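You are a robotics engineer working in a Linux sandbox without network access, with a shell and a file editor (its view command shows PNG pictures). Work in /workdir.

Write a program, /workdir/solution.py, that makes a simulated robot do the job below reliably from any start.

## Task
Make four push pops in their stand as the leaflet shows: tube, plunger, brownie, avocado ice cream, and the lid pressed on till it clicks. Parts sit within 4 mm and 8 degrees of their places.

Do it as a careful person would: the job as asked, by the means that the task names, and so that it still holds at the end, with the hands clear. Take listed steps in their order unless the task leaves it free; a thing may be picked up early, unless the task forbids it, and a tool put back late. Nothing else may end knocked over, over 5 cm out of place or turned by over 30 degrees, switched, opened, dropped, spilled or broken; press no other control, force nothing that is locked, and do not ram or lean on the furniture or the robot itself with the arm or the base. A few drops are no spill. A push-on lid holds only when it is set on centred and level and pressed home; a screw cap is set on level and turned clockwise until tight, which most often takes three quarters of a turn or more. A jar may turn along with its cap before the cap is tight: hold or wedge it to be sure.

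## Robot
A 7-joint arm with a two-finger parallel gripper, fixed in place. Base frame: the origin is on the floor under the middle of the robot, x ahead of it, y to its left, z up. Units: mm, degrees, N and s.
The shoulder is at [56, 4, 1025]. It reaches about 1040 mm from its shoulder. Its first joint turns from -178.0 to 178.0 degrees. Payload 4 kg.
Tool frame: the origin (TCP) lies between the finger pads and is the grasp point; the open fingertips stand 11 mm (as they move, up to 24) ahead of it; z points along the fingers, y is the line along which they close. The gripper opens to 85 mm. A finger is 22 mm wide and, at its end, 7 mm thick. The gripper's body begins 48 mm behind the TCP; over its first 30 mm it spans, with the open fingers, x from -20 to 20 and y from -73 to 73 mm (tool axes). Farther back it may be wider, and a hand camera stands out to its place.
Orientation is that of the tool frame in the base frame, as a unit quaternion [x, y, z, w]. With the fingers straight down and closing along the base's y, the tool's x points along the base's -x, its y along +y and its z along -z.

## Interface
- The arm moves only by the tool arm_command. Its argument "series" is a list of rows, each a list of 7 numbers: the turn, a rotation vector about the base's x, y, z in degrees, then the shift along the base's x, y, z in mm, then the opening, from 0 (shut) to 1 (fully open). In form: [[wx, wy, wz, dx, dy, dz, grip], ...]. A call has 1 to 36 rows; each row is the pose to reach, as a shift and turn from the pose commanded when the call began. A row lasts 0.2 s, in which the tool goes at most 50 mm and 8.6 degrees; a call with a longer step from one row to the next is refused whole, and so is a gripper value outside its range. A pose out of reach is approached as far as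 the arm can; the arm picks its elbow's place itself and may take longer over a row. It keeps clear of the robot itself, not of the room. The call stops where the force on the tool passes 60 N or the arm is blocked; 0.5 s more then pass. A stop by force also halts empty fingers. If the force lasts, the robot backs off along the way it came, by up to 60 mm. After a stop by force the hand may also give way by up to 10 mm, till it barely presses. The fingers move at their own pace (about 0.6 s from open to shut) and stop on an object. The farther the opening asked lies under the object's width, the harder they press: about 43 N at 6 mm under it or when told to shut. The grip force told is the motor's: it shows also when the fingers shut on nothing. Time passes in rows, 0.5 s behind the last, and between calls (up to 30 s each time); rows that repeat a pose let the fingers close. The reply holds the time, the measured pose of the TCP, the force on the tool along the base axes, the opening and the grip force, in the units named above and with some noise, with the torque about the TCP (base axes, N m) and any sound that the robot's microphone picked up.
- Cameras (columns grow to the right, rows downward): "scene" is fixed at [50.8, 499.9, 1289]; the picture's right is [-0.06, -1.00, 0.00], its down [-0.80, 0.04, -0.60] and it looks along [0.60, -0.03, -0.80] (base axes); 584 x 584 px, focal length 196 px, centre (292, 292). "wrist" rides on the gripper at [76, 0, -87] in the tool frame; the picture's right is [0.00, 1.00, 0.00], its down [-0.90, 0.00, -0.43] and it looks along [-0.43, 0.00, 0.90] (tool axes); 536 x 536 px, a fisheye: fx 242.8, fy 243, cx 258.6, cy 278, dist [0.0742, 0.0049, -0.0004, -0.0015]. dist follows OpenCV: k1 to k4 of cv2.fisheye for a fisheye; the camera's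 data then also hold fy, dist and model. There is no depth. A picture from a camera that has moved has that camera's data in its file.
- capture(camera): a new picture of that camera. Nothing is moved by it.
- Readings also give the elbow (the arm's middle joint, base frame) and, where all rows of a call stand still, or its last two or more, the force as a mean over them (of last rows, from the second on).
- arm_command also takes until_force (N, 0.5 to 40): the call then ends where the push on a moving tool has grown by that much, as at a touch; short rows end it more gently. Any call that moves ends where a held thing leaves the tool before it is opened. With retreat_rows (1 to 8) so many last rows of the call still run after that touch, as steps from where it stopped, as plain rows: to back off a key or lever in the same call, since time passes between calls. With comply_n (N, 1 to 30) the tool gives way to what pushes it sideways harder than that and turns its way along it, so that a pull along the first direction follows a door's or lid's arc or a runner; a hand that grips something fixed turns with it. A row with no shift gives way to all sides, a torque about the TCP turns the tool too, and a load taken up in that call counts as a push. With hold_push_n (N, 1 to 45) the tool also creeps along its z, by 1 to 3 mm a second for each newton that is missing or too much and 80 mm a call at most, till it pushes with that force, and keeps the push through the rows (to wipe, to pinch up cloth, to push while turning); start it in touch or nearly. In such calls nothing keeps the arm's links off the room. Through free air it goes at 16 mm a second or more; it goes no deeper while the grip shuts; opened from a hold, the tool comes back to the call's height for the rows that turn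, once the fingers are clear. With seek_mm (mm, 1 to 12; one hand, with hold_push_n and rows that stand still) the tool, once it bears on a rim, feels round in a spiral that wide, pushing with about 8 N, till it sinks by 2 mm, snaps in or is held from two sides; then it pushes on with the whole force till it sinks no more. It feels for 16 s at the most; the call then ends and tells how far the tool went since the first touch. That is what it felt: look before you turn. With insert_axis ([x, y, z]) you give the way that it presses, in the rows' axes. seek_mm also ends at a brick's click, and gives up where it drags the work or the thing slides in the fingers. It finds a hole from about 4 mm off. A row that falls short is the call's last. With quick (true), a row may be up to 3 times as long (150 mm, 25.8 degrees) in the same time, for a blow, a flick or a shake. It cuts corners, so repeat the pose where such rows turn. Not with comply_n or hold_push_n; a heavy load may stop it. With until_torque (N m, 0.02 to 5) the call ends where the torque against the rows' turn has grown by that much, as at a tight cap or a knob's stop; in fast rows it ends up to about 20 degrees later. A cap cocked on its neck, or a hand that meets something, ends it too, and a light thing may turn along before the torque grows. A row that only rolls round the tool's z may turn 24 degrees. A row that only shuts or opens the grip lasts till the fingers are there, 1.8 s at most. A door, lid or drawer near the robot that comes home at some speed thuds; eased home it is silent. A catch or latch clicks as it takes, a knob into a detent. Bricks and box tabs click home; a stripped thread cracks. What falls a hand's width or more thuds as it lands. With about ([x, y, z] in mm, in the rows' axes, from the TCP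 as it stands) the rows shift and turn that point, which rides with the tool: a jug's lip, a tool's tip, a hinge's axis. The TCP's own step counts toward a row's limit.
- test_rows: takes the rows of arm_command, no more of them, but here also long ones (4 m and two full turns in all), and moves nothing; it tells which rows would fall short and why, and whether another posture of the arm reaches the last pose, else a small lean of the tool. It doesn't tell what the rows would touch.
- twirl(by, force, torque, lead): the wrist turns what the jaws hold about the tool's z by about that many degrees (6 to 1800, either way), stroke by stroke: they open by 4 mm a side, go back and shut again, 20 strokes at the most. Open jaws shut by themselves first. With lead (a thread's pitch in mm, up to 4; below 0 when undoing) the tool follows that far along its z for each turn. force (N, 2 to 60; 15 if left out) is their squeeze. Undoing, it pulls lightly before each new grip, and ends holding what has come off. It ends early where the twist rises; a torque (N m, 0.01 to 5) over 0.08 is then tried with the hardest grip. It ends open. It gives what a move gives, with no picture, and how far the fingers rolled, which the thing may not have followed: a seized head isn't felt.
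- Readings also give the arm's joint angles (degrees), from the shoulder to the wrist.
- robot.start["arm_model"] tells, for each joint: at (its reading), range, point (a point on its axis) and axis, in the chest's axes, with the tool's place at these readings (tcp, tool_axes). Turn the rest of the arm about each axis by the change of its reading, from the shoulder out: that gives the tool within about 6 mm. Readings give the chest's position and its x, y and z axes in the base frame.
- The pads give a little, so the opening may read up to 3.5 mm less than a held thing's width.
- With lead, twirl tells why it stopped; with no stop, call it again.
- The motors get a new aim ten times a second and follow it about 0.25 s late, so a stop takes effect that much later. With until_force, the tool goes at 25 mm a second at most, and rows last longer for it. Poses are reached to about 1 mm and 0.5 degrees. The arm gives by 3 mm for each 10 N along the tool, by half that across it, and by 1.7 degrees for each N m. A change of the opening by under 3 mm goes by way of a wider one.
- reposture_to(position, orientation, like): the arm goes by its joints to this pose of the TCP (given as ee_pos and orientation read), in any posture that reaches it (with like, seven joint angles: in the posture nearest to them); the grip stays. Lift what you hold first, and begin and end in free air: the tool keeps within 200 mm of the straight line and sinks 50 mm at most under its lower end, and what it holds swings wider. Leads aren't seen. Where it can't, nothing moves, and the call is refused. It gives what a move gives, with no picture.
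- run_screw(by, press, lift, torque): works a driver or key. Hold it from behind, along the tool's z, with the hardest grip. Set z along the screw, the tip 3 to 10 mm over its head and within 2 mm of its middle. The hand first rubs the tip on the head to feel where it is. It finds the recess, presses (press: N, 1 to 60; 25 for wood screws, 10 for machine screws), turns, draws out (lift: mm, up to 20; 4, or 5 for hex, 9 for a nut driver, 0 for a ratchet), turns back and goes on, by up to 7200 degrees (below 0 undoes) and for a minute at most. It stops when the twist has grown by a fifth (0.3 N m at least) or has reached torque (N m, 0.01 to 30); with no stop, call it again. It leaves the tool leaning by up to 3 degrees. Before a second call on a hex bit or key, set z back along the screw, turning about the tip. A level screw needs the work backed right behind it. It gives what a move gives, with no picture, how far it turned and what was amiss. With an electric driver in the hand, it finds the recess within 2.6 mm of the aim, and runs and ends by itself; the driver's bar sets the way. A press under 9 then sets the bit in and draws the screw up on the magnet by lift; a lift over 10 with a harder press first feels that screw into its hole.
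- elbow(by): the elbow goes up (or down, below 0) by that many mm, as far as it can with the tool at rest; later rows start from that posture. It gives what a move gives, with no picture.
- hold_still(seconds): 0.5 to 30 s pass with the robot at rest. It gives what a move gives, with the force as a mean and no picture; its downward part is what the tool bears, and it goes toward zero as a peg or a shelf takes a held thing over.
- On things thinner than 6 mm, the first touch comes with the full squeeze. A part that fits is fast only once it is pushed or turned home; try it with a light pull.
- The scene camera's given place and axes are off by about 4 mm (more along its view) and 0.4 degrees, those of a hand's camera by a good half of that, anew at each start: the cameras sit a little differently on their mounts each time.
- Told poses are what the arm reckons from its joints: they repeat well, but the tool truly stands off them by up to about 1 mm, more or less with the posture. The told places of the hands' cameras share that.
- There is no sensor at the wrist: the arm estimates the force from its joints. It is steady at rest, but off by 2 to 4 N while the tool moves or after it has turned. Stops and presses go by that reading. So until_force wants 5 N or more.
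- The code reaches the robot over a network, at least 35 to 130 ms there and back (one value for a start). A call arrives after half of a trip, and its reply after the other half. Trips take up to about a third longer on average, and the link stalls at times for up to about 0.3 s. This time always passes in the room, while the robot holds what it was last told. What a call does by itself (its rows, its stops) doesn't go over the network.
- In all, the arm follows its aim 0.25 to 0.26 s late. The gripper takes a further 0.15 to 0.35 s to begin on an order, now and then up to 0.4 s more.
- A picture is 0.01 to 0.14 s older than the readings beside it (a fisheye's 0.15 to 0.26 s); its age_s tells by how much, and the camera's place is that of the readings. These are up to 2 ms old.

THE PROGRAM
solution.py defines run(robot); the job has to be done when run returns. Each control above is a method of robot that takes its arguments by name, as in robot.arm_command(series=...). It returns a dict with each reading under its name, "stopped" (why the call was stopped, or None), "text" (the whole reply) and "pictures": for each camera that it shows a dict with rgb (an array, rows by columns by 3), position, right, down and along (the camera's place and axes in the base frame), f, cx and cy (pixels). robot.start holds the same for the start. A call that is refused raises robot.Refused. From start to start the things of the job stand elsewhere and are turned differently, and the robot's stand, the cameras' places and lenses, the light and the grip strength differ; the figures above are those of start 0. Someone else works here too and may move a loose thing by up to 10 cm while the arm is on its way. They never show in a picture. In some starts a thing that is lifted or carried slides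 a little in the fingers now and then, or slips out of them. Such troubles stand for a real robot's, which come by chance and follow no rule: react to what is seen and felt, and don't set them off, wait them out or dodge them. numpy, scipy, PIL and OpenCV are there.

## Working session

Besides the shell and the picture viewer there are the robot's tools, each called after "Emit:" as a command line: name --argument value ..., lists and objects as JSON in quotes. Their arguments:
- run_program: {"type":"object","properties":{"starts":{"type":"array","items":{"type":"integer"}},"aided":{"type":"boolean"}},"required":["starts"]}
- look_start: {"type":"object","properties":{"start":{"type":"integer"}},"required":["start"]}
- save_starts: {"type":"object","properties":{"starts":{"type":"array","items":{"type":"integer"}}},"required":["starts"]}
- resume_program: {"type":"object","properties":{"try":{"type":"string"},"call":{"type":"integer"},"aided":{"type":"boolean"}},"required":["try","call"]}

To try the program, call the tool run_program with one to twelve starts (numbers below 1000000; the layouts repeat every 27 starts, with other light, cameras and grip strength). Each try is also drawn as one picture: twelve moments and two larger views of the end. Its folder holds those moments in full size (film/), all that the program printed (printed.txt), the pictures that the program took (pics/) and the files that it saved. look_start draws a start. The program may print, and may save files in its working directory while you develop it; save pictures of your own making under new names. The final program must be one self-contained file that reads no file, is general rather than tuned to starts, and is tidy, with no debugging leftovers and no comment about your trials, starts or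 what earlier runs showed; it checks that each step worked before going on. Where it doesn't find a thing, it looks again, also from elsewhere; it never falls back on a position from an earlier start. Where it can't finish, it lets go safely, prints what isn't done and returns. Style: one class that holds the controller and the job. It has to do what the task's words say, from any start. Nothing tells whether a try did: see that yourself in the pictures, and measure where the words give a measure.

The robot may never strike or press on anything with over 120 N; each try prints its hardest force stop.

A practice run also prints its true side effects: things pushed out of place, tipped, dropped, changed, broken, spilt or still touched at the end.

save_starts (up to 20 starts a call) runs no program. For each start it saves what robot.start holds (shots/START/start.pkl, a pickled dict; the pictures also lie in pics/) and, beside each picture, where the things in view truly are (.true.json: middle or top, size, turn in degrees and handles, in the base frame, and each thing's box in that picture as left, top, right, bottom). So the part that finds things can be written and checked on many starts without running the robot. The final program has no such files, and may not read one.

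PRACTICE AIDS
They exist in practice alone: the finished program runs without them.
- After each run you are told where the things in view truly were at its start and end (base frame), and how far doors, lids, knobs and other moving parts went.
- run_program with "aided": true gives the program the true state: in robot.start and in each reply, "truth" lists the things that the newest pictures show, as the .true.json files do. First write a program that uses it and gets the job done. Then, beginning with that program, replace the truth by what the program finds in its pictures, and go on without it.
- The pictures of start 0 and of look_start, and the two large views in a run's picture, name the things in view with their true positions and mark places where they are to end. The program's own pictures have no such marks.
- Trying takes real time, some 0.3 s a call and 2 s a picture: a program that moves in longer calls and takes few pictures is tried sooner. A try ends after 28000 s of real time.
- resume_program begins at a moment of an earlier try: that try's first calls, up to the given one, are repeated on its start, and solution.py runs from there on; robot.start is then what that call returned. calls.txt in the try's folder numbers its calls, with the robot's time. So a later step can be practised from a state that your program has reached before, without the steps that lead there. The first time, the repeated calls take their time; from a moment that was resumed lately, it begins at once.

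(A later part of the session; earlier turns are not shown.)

```bash
cd /workdir && wc -l src/*.py dev/tail.py && cat build.sh && cat src/00_head.py src/10_optics.py
```

```text
  156 src/00_head.py
  274 src/10_optics.py
  135 src/20_arm.py
   33 src/30_class.py
  392 src/40_see.py
  226 src/50_move.py
  268 src/60_job.py
   77 dev/tail.py
 1561 total
#!/bin/bash
cd /workdir; cat src/*.py > dev/sol.py
if [ -n "$1" ]; then cat dev/sol.py "$@" > solution.py; fi
"""Assembles four push pops in their stand: tubes, plungers, brownies, ice cream, lids.

Lengths are in mm and angles in degrees. A part is a centre and an axis; a tool pose is
a position and a matrix whose columns are the tool's axes.
"""
from types import SimpleNamespace as Record

import cv2
import numpy as np
from scipy.spatial.transform import Rotation

UP, LEVEL = np.eye(3)[2], np.eye(3)[:2]

# Heights of the table and of what stands on it.
TABLE, TRAY_FLOOR, RACK_TOP, SOCKET_FLOOR, SOCKET_RIM, TUBE_RIM = 740, 744, 780, 818, 832, 892
SOCKETS = np.array([-114.0, -38.0, 38.0, 114.0])

# Each part is made of cylinders (from, to, radius) along its axis; the first is gripped.
SHAPES = {
    "tube": [(-37.0, 37.0, 25.0)],
    "plunger": [(-4.0, 4.0, 21.5), (-68.0, -4.0, 3.5)],
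    "brownie": [(-11.0, 11.0, 20.7)],
    "ice cream": [(-15.0, 15.0, 20.8)],
    "lid": [(-5.5, 5.5, 28.5)],
}
EDGE_RADII = {"brownie": 2.5, "ice cream": 2.5}
LID_DOME = 7.0
# The height of each part's centre in a finished push pop, in the order of assembly.
SEATS = {"tube": 855.0, "plunger": 829.0, "brownie": 844.0, "ice cream": 870.0, "lid": 886.5}
FILLINGS = ("plunger", "brownie", "ice cream")
# How far along a part's axis, from its centre, the fingers reach.
FINGER_LEVELS = {"tube": 14.0, "plunger": -4.5, "brownie": -3.0, "ice cream": -2.0, "lid": -2.5}
# The angles between the fingers and a part's axis at which grips are tried.
LEANS = np.arange(-175.0, 181.0, 5.0)
# The height of the TCP between places, and how far over a place it stops to look.
TRAVEL, HOVER = 1005.0, 75.0

# Where the tool goes to look over the table: ahead of and left of the stand, yaw, height.
SURVEY = [(0, -76, 90, 965), (20, 100, 60, 1005), (20, 290, 20, 1005), (30, -80, 0, 1005), (40, -260, -10, 1005),
          (-140, -250, -80, 1005), (-210, -280, -150, 1005), (-140, -40, -140, 1005), (-240, 30, -100, 1005),
          (-150, 170, -110, 1005), (-150, 350, -90, 1005), (0, 76, -90, 965)]

# The arm: each joint's axis, the link that follows it, and the range in which it works well.
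HINGES = np.array([(0, 0, 1), (0, 1, 0), (0, 0, -1), (0, 1, 0), (0, 0, -1), (0, 1, 0), (0, 0, -1)], float)
LINKS = np.array([(0, 0, 0), (0, -11.8, 0), (0, 0, 420.8), (0, 12.8, 0), (0, 0, 314.4), (0, 0, 0), (0, 0, 309.5)])
JOINT_RANGE = np.array([(-170, -120, -170, 18, -170, -113, -170), (170, 120, 170, 141, 170, 113, 170)])

# From the logarithms of red, green and blue to lightness, warmth and greenness.
TONES = np.float32([[1 / 3, 1, -0.5], [1 / 3, 0, 1], [1 / 3, -1, -0.5]])

# Scores, out of 1, that mark how far a part seen in the pictures is believed.
LIKELY, DOUBTFUL, SURE = 0.3, 0.42, 0.55


def unit(v):
    return v / (np.linalg.norm(v, axis=-1, keepdims=True) + 1e-12)


def heading(degrees):
    """The level unit vector at this angle from the base's x."""
    a = np.radians(degrees)
    return np.stack([np.cos(a), np.sin(a), np.zeros_like(a)], -1)


def bearing(v):
    return np.degrees(np.arctan2(v[..., 1], v[..., 0]))


def wrap(degrees):
    return (degrees + 180.0) % 360.0 - 180.0


def angle(a, b):
    return np.degrees(np.arccos(np.clip(np.sum(a * b, -1), -1, 1)))


def ramp(value, zero, one):
    return np.clip((value - zero) / (one - zero), 0, 1)


def turn(vector):
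    """The matrices of rotation vectors."""
    return Rotation.from_rotvec(np.reshape(vector, (-1, 3)), degrees=True).as_matrix().reshape(*np.shape(vector), 3)


def turn_between(start, end):
    return Rotation.from_matrix(end @ start.T).as_rotvec(degrees=True)


def swing(a, b):
    """The rotation vector of the shortest turn from direction a to b."""
    return unit(np.cross(a, b)) * angle(a, b)[..., None]


def across(axis):
    """Two directions at right angles to an axis and to each other."""
    first = unit(np.cross(axis, [0.48, 0.36, -0.8]))
    return first, np.cross(axis, first)


def fingers_down(yaw):
    """Tool axes with the fingers straight down and the camera toward this bearing."""
    x = heading(yaw)
    return np.stack([x, heading(yaw - 90.0), 0 * x - UP], -1)


def tool_yaw(axes):
    """The bearing of the camera once the tool is swung upright."""
    return bearing((turn(swing(axes[..., 2], -UP)) @ axes)[..., 0])


def fingertip(opening):
    """How far the fingertips stand ahead of the TCP."""
    return np.interp(opening, [0, 25, 43, 60, 72, 85], [24.3, 23.8, 22.0, 19.0, 15.7, 11.0])


def finger_sections(opening):
    """Cuts through one finger from its tip to the palm: half x, inner y, outer y, z."""
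    tip, half = fingertip(opening), opening / 2
    knuckle = 57 + 0.19 * opening
    return np.array([[11, half, half + 7.5, tip], [11, half, half + 14, tip - 6],
                     [13.5, half, half + 31, tip - 42], [20, half - 3, half + 32, tip - 46],
                     [20, half - 15, knuckle, -60], [20, 0, knuckle - 6, -98]])


def block(centre, axes, half):
    return Record(centre=np.array(centre, float), axes=axes, half=np.array(half, float))


def rods(part):
    """A part as solids for distance()."""
    return [Record(centre=part.centre + part.axis * (low + high) / 2, axis=part.axis,
                   half=np.array([radius, (high - low) / 2]))
            for low, high, radius in SHAPES[part.kind]]


def apart(part, others):
    return all(np.linalg.norm(other.centre - part.centre) > 25 for other in others)


def distance(points, solids):
    """Signed distance from each point to the nearest of these blocks and rods."""
    nearest = np.full(points.shape[:-1], 999.0)
    for solid in solids:
        offset = points - solid.centre
        if len(solid.half) == 3:
            beyond = np.abs(offset @ solid.axes) - solid.half
        else:
            along = offset @ solid.axis
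            out = np.sqrt(np.maximum(np.sum(offset * offset, -1) - along * along, 0))
            beyond = np.stack([out, np.abs(along)], -1) - solid.half
        outside = np.linalg.norm(np.maximum(beyond, 0), axis=-1)
        nearest = np.minimum(nearest, outside + np.minimum(beyond.max(-1), 0))
    return nearest


def lens_radius(view, theta):
    square = theta * theta
    k = view.dist
    return theta * (1 + square * (k[0] + square * (k[1] + square * (k[2] + square * k[3]))))


def project(view, points):
    local = ((points - view.eye) @ view.axes.T).astype(np.float32)
    if view.dist is None:
        scale = 1 / np.maximum(local[..., 2], 1.0)
    else:
        out = np.hypot(local[..., 0], local[..., 1]) + 1e-6
        scale = lens_radius(view, np.minimum(np.arctan2(out, local[..., 2]), 1.6)) / out
    return local[..., :2] * scale[..., None] * view.focal + view.middle


def rays(view, pixels):
    """The directions in which these pixels of a fisheye view look."""
    flat = (pixels - view.middle) / view.focal
    thetas = np.linspace(0, 1.6, 200)
    theta = np.interp(np.linalg.norm(flat, axis=-1), lens_radius(view, thetas), thetas)[..., None]
    return np.concatenate([unit(flat) * np.sin(theta), np.cos(theta)], -1) @ view.axes


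def sample(image, pixels):
    flat = pixels.reshape(-1, 2).astype(np.float32)
    padded = np.pad(flat, ((0, -len(flat) % 256), (0, 0))).reshape(-1, 256, 2)
    values = cv2.remap(image, padded, None, cv2.INTER_LINEAR)
    return values.reshape(-1, *image.shape[2:])[:len(flat)].reshape(pixels.shape[:-1] + image.shape[2:])


def in_sight(view, points, pixels):
    return np.linalg.norm(points - view.eye, axis=-1) < sample(view.depth, pixels)


def blur(image, sigma):
    return cv2.GaussianBlur(image, (0, 0), sigma)


def edge_field(tone):
    """Edge strength, from 0 to 1, times the cosine and sine of twice the edge's normal."""
    dx = cv2.Scharr(tone, -1, 1, 0, scale=1 / 32)
    dy = cv2.Scharr(tone, -1, 0, 1, scale=1 / 32)
    field = blur(cv2.merge([(dx * dx - dy * dy).sum(2), 2 * (dx * dy).sum(2)]), 0.6)
    size = np.linalg.norm(field, axis=2)
    return field / (size + 0.35 * blur(size, 2.5) + 0.012 ** 2)[..., None]


def likeness(view, what):
    """How much each pixel has the colour of this thing, judged against the table's wood."""
    if what not in view.likeness:
        light, warm, green = cv2.split(view.tone - view.wood)
        plain = ramp(np.abs(green), 0.11, 0.06)
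        view.likeness[what] = {
            "wood": lambda: plain * ramp(np.abs(warm), 0.25, 0.15) * ramp(light, -0.9, -0.5),
            "rack": lambda: ramp(0.4 * warm - green, 0.02, 0.07) * ramp(warm, -0.08, 0.0),
            "stand": lambda: ramp(green, -0.06, -0.13) * ramp(warm, 0.0, -0.1),
            "grey": lambda: plain * ramp(warm, -0.18, -0.3),
            "tube": lambda: plain * ramp(light, -1.1, -0.6) * ramp(warm + 0.6 * np.maximum(light, 0), 0.15, -0.3) * 2,
            "plunger": lambda: plain * ramp(warm, -0.2, -0.36) * ramp(light, -0.9, -0.1),
            "brownie": lambda: ramp(light, -0.25, -0.5) * ramp(green, -0.025, -0.055) * ramp(green, -0.19, -0.14),
            "ice cream": lambda: ramp(green, 0.1, 0.18) * ramp(np.abs(warm + 0.1), 0.28, 0.16),
            "lid": lambda: ramp(green, 0.08, 0.16) * ramp(warm, -0.04, 0.12),
        }[what]().astype(np.float32)
    return view.likeness[what]


def circle(centre, axis, radius, count):
    """Points and tangents round circles; centres and axes may come in stacks."""
    first, second = (v[..., None, :] for v in across(axis))
    a = np.arange(count)[:, None] * (2 * np.pi / count)
    return (centre[..., None, :] + radius * (first * np.cos(a) + second * np.sin(a)),
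            second * np.cos(a) - first * np.sin(a))


def outline(kind, centre, axis, eye, count):
    """Points, tangents and visibility of the edges of a part, for a stack of its poses."""
    height = np.sum((eye - centre) * axis, -1, keepdims=True)
    sideways = eye - centre - height * axis
    away = np.linalg.norm(sideways, axis=-1, keepdims=True) + 1e-6
    toward = sideways / away
    pieces = []
    for low, high, radius in SHAPES[kind]:
        if radius > 10:
            out, tangents = circle(0 * centre, axis, 1, count)
            wall_facing = np.sum(out * sideways[:, None], -1) - radius
            for level, sign in ((low, -1), (high, 1)):
                end, end_facing = sign * axis[:, None], sign * (height - level)
                points = (centre + level * axis)[:, None] + radius * out
                seen = (wall_facing > 0) | (end_facing > 0) | (kind == "tube")
                if kind in EDGE_RADII:
                    grazed = unit(np.abs(end_facing)[..., None] * out + np.abs(wall_facing)[..., None] * end)
                    points = points + EDGE_RADII[kind] * (grazed - out - end)
                pieces.append((points, tangents, wall_facing * end_facing < 0 if kind == "brownie" else seen))
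        steps = max(1, round((high - low) * count / 160))
        levels = low + (high - low) * (np.arange(steps)[:, None] + 0.5) / steps
        cosine = np.minimum(radius / away, 1)
        for side in (-1, 1):
            out = cosine * toward + side * np.sqrt(1 - cosine ** 2) * np.cross(axis, toward)
            points = (centre + radius * out)[:, None] + levels * axis[:, None]
            seen = np.repeat(cosine < 0.9, steps, 1)
            if radius < 10:
                share = (high - levels.T) / np.maximum(height - levels.T, 1e-6)
                seen &= (height < high) | (share * away > SHAPES[kind][0][2] + 2)
            pieces.append((points, np.broadcast_to(axis[:, None], points.shape), seen))
    return [np.concatenate(column, 1) for column in zip(*pieces)]


def filling(kind, centre, axis):
    """Points spread through the inside of a part, for a stack of its poses."""
    points = []
    for low, high, radius in SHAPES[kind]:
        if radius > 10:
            points += [circle(centre + level * axis, axis, radius - 5, 6)[0] for level in (low + 4, high - 4)]
            points.append(centre[:, None])
        else:
            points.append(centre[:, None] + np.linspace(low + 3, high - 8, 8)[:, None] * axis[:, None])
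    return np.concatenate(points, 1)


def corners(kind, centre, axis):
    """Points on the rims of a part and at the tip of its stick, for a stack of its poses."""
    (low, high, radius), *stick = SHAPES[kind]
    points = [circle(centre + level * axis, axis, radius, 12)[0] for level in (low, high)]
    points += [centre[:, None] + np.linspace(high, low, 6)[:, None] * axis[:, None] for low, high, _ in stick]
    return np.concatenate(points, 1)


def halo(kind, centre, axis, eye):
    """Points that show just outside a part, for a stack of its poses."""
    low, high, radius = SHAPES[kind][0]
    sight, axis = unit(centre - eye), axis[:, None]
    out = circle(0 * centre, sight, 1, 10)[0]
    along = np.sum(out * axis, -1, keepdims=True)
    points = [np.where(along > 0, high, low) * axis + radius * unit(out - along * axis) + 6 * out]
    for low, high, radius in SHAPES[kind][1:]:
        aside = unit(np.cross(axis, sight[:, None])) * (radius + 6)
        points += [(low + np.array([[5], [25]])) * axis + side * aside for side in (-1, 1)]
    return centre[:, None] + np.concatenate(points, 1)


def blot_out(image, view, part):
    """Zero the pixels on which the body of a part shows."""
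    shown = project(view, corners(part.kind, part.centre[None], part.axis[None])[0, :24])
    cv2.fillConvexPoly(image, cv2.convexHull(np.int32(shown + 0.1 * (shown - shown.mean(0)) + 0.5)), 0)


def trace(view, points, tangents):
    """Where edge points lie in a picture, and their normals there."""
    pixels = project(view, points)
    along = unit(project(view, points + 0.5 * tangents) - pixels)
    return pixels, along[..., ::-1] * np.float32([1, -1])


def edge_support(view, pixels, normals):
    field = sample(view.edges, pixels)
    x, y = normals[..., 0], normals[..., 1]
    return field[..., 0] * (x * x - y * y) + field[..., 1] * 2 * x * y


def resemblance(views, kind, centre, axis):
    """How well the edges and the colour in these views bear out each pose of a part."""
    sums = np.zeros((3, 2, len(centre)))
    inside = filling(kind, centre, axis)
    for view in views:
        points, tangents, seen = outline(kind, centre, axis, view.eye, 20)
        pixels, normals = trace(view, points, tangents)
        seen = seen & in_sight(view, points, pixels)
        sums[0] += (edge_support(view, pixels, normals) * seen).sum(1), seen.sum(1)
        for total, points in zip(sums[1:], (inside, halo(kind, centre, axis, view.eye))):
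            pixels = project(view, points)
            seen = in_sight(view, points, pixels)
            total += (sample(likeness(view, kind), pixels) * seen).sum(1), seen.sum(1)
    return sums[:, 0] / (sums[:, 1] + [[20], [1], [0.1]])


def nearest_edges(view, pixels, normals, reach):
    """How far along each normal the likeliest edge lies, and how clear it is."""
    steps = np.arange(-reach - 1, reach + 1.1, 0.5, dtype=np.float32)
    line = pixels[:, None] + steps[:, None] * normals[:, None]
    along = normals[:, None, ::-1] * np.float32([1, -1])
    profile = sum(sample(view.rgb, line + shift * along) for shift in (-1.2, 0, 1.2)) + 30
    profile = profile / profile.mean(1, keepdims=True) @ TONES
    slope = np.linalg.norm(profile[:, 2:] - profile[:, :-2], axis=-1)
    before, here, after = slope[:, :-2], slope[:, 1:-1], slope[:, 2:]
    clarity = here ** 2 / (here ** 2 + 0.025 ** 2) * ((here >= before) & (here > after))
    best = np.arange(len(pixels)), np.argmax(clarity * np.sqrt(here) * np.exp(-(steps[2:-2] / reach) ** 2), 1)
    bend = np.minimum(before - 2 * here + after, -1e-9)
    return (steps[2:-2] + np.clip(0.25 * (before - after) / bend, -0.5, 0.5))[best], clarity[best]


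def robust_step(slopes, gaps, weights, x, spread, widths):
    """The change of x that closes most of the gaps, paying ever less heed to the wide ones."""
    step = np.zeros(len(x))
    for width in widths:
        weighted = slopes.T * (weights / (1 + ((gaps - slopes @ step) / width) ** 2))
        step = np.linalg.solve(weighted @ slopes + np.diag(spread ** -2), weighted @ gaps - x / spread ** 2)
    return step


def fit_edges(model, spread, reaches=(4, 3, 2, 2, 1.5)):
    """The parameters that lay a model on the pictures' edges, held near zero by their spread.

    model(parameters) gives, for each picture, its view, points, tangents and visibility.
    """
    spread = np.array(spread, float)
    x = np.zeros(len(spread))
    for reach in reaches:
        nudged = [model(x + 0.05 * step) for step in np.eye(len(x))]
        slopes, gaps, weights = [], [], []
        for index, (view, points, tangents, seen) in enumerate(model(x)):
            pixels, normals = trace(view, points, tangents)
            gap, clarity = nearest_edges(view, pixels, normals, reach)
            slopes.append(np.stack([np.sum((project(*other[index][:2]) - pixels) * normals, -1) / 0.05
                                    for other in nudged], 1))
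            gaps.append(gap)
            weights.append(clarity * (seen & in_sight(view, points, pixels)))
        slopes, gaps, weights = (np.concatenate(v).astype(float) for v in (slopes, gaps, weights))
        x += robust_step(slopes, gaps, weights, x, spread, reach * np.array([1, 0.5, 0.3, 0.3]))
    return x


def mosaic(views, images, points, doubt=0.01):
    """The mean of these images over the views that see each point; doubt dims what few see."""
    total = count = 0.0
    for view, image in zip(views, images):
        pixels = project(view, points)
        weight = in_sight(view, points, pixels) * (300 / np.linalg.norm(points - view.eye, axis=-1)) ** 2
        total, count = total + weight * sample(image, pixels), count + weight
    return np.float32(total / (count + doubt))


def border(half_x, half_y):
    """Points round a rectangle, about 8 mm apart."""
    xs, ys = (np.linspace(-half, half, int(half / 4) + 2) for half in (half_x, half_y))
    return np.array([(x, side * half_y, 0) for x in xs for side in (-1, 1)]
                    + [(side * half_x, y, 0) for y in ys for side in (-1, 1)])


def top_edges(solid):
    """Points and tangents round the top of a block."""
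    points = border(*solid.half[:2]) + solid.half[2] * UP
    tangents = np.where(np.abs(points[:, :1]) < solid.half[0], [1, 0, 0], [0, 1, 0])
    return solid.centre + points @ solid.axes.T, tangents @ solid.axes.T


def best_placing(grid, layers, yaws):
    """Slide and turn patterns over maps laid on a level grid; give score, place and yaw.

    Each layer is a map and the points of the pattern at which it is averaged.
    """
    rows, columns = grid[1, 0] - grid[0, 0], grid[0, 1] - grid[0, 0]
    to_cells = np.stack([rows, columns], 1) / (rows @ rows)
    best = (-np.inf, None, None)
    for yaw in yaws:
        score = 0
        for image, pattern in layers:
            cells = np.round(pattern @ turn(yaw * UP).T @ to_cells).astype(int)
            size = np.abs(cells).max()
            kernel = np.zeros((2 * size + 1,) * 2, np.float32)
            np.add.at(kernel, tuple((cells + size).T), 1 / len(cells))
            score = score + cv2.filter2D(image, -1, kernel, borderType=cv2.BORDER_CONSTANT)
        cell = np.unravel_index(np.argmax(score), score.shape)
        if score[cell] > best[0]:
            best = (score[cell], grid[cell].copy(), yaw)
    return best


def level_grid(origin, yaw, ahead, left, step):
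    """Points on the floor plane, over these ranges ahead of and left of an origin."""
    return (origin * [1, 1, 0] + np.arange(*ahead, step)[:, None, None] * heading(yaw)
            + np.arange(*left, step)[None, :, None] * heading(yaw + 90.0))
```

```bash
cd /workdir && cat src/20_arm.py src/30_class.py
```

```text
def arm_pose(joints):
    """The TCP, the tool's axes, the joints' axes and their places, all from the shoulder."""
    frame, place, hinges, places = np.eye(3), np.zeros(3), [], []
    for joint, hinge, link in zip(turn(joints[:, None] * HINGES), HINGES, LINKS):
        hinges.append(frame @ hinge)
        places.append(place)
        frame = frame @ joint
        place = place + frame @ link
    return place, frame * [-1, -1, 1], np.array(hinges), np.array(places)


def plain_posture(position, axes):
    """Joint angles, with the elbow straight up, for stacks of tool poses from the shoulder."""
    upper, fore, hand = LINKS[[2, 4, 6], 2]
    aside = -LINKS[:, 1].sum()
    wrist = position - hand * axes[..., 2]
    out = np.sqrt(np.maximum(wrist[..., 0] ** 2 + wrist[..., 1] ** 2 - aside ** 2, 1))
    waist = bearing(wrist) + np.degrees(np.arctan2(aside, out))
    elbow = np.arccos(np.clip((out ** 2 + wrist[..., 2] ** 2 - upper ** 2 - fore ** 2) / (2 * upper * fore), -1, 1))
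    lift = np.arctan2(out, wrist[..., 2]) - np.arctan2(fore * np.sin(elbow), upper + fore * np.cos(elbow))
    lift, elbow = np.degrees(lift), np.degrees(elbow)
    rest = turn(-(lift + elbow)[..., None] * HINGES[1]) @ turn(-waist[..., None] * UP) @ (axes * [-1, -1, 1])
    side = np.where(rest[..., 0, 2] < 0, -1, 1)
    twist = -bearing(side[..., None] * rest[..., :, 2])
    roll = bearing(-side[..., None] * rest[..., 2, :])
    return np.stack([waist, lift, 0 * lift, elbow, twist, side * angle(rest[..., 2], UP), roll], -1)


def joint_room(joints):
    """Degrees to the nearest end of a joint's working range."""
    return np.minimum(joints - JOINT_RANGE[0], JOINT_RANGE[1] - joints).min(-1)


def follow(joints, position, axes):
    """The joint angles at which the arm arrives when a row sends its tool to a pose nearby."""
    for _ in range(3):
        place, frame, hinges, places = arm_pose(joints)
        slopes = np.vstack([np.cross(hinges, place - places).T / 1000, hinges.T])
        error = np.r_[(position - place) / 1000, np.radians(turn_between(frame, axes))]
        joints = joints + np.degrees(np.linalg.lstsq(slopes, error, rcond=None)[0])
    return joints


def line(start, end, step=40.0, step_turn=7.0):
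    """Tool poses along the straight way from one pose to another, without the first."""
    shift, rotation = end[0] - start[0], turn_between(start[1], end[1])
    count = int(max(np.linalg.norm(shift) / step, np.linalg.norm(rotation) / step_turn)) + 1
    return [(start[0] + share * shift, turn(share * rotation) @ start[1]) for share in np.arange(1, count + 1) / count]


def hand_balls(opening):
    """Balls (x, y, z, radius) in the tool's frame that cover the hand, with a margin on its body."""
    sections = finger_sections(opening)
    levels = sections[0, 3] - np.array([0, 6, 13, 20, 27, 34, 42, 47, 58, 70, 85, 105])
    cuts = np.stack([np.interp(-levels, -sections[:, 3], column) for column in sections.T], 1)
    balls = [(x * share, side * y, z, 0.035 * (levels[0] - z)) for x, inner, outer, z in cuts
             for side in (-1, 1) for share, y in ((-1, inner), (-1, outer), (0, outer), (1, outer), (1, inner))]
    balls += [(0, 0, z, 46) for z in range(-115, -260, -28)]
    balls += [(x, 0, -96, 25) for x in (45, 62, 80)]
    balls += [(-38, y, z, 21) for y in (-14, 14) for z in (-88, -104)]
    balls += [(60, y, -149, 25) for y in (-30, 0, 30)]
    return np.array(balls + [(0, 0, -280, 72), (0, 0, -310, 84)], float)


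def clearance(position, axes, balls, obstacles):
    """The least gap between balls that ride with the tool and the obstacles, for a stack of tool poses."""
    points = position[:, None] + balls[:, :3] @ np.swapaxes(axes, 1, 2)
    radii = np.broadcast_to(balls[:, 3], points.shape[:2])
    gaps = np.full(radii.shape, 50.0)
    for solid in obstacles:
        half = solid.half
        reach = np.abs(solid.axes) @ half if len(half) == 3 else half[0] + np.abs(solid.axis) * half[1]
        if np.all(np.abs(position - solid.centre).min(0) < reach + 400):
            near = points[..., 2] - radii < solid.centre[2] + reach[2] + 15
            gaps[near] = np.minimum(gaps[near], distance(points[near], [solid]) - radii[near])
    return gaps.min(1)


def lowest_tip(position, axes, width):
    """The height of the lowest corner of the fingertips."""
    return (position[..., 2] + fingertip(width) * axes[..., 2, 2]
            - 11 * np.abs(axes[..., 2, 0]) - width / 2 * np.abs(axes[..., 2, 1]))


def lifted(pose, height):
    return pose[0] + height * UP, pose[1]


def raised(pose, height):
    """A tool pose lifted without moving it along the line on which the fingers close."""
    closing = pose[1][..., 1]
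    return pose[0] + height * unit(UP - closing[..., 2:] * closing), pose[1]


def carried(part, pose):
    """A part given in the tool's frame, in the base frame."""
    return Record(kind=part.kind, centre=pose[0] + pose[1] @ part.centre, axis=pose[1] @ part.axis)


def in_tool(part, pose):
    return Record(kind=part.kind, centre=(part.centre - pose[0]) @ pose[1], axis=part.axis @ pose[1])


def matched(pose, held, part):
    """The tool pose nearest to this one that brings the held part to where the other part is."""
    axes = turn(swing(pose[1] @ held.axis, part.axis)) @ pose[1]
    return part.centre - axes @ held.centre, axes


def grips(part, hold):
    """A part's width, and tool poses by lean and yaw that hold it by its rim, stick or faces."""
    low, high, radius = SHAPES[part.kind][hold == "stick"]
    lean, yaw = np.meshgrid([-90.0, 90.0] if hold == "faces" else LEANS,
                            np.arange(0, 360, 7.5) + bearing(part.axis), indexing="ij")
    hinge = [1, 0, 0] if hold == "faces" else [0, 1, 0]
    axes = turn(swing(UP, unit(part.axis + 1e-6))) @ fingers_down(yaw) @ turn(lean[..., None] * hinge)
    width, aside, level, depth = 2 * radius, 0 * lean, 0 * lean, 6
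    if hold == "faces":
        width, depth = high - low, -7
    elif hold == "stick":
        level = level - 25
    else:
        aside = np.clip(lean / 9, -5, 5)
        over_corner = 6 * np.cos(np.radians(lean)) + (11 - np.abs(aside)) * np.abs(np.sin(np.radians(lean)))
        level = FINGER_LEVELS[part.kind] + np.maximum(over_corner, 6)
    pinch = np.stack([-aside, 0 * lean, 0 * lean + fingertip(width) - depth], -1)
    return width, part.centre + level[..., None] * part.axis - (axes @ pinch[..., None])[..., 0], axes


def present_grip(part, held, width):
    """Like grips(), but for the one lean at which a part is already held."""
    axes = turn(np.arange(0, 360, 7.5)[None, :, None] * part.axis) @ turn(swing(held.axis + 1e-6, part.axis))
    return width, part.centre - axes @ held.centre, axes


class PushPopMaker:
    """The controller and the job."""

    def __init__(self, robot):
        self.robot = robot
        self.random = np.random.default_rng(0)
        self.clicked = False
        self.read(robot.start)
        self.aim = (self.position, self.axes)
        self.opening = 85.0
        self.shoulder = np.array(robot.start["chest position"], float)
        self.shoulder[:2] += robot.start["arm_model"]["point"][0][:2]
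        camera = robot.start["pictures"]["wrist"]
        self.camera_place = (camera["position"] - self.position) @ self.axes
        self.camera_axes = np.array([camera[name] for name in ("right", "down", "along")]) @ self.axes
        self.mount_error = np.zeros(6)
        self.wood = np.float32([4.9, 0.58, 0.02])
        self.stand = self.table = self.tray = None
        self.fixtures = {}
        self.loose = []
        self.seated = [[] for _ in SOCKETS]
        self.held = None
        self.mishaps = []

    def read(self, reply):
        self.reply = reply
        self.position = np.array(reply["ee_pos"], float)
        self.axes = Rotation.from_quat(reply["orientation"]).as_matrix()
        self.joints = np.array(reply["joint angles"], float)
        self.width = reply["width"]
        sounds = "".join(line for line in reply["text"].splitlines() if line.startswith("heard"))
        self.clicked = self.clicked or "snap" in sounds or "click" in sounds
```

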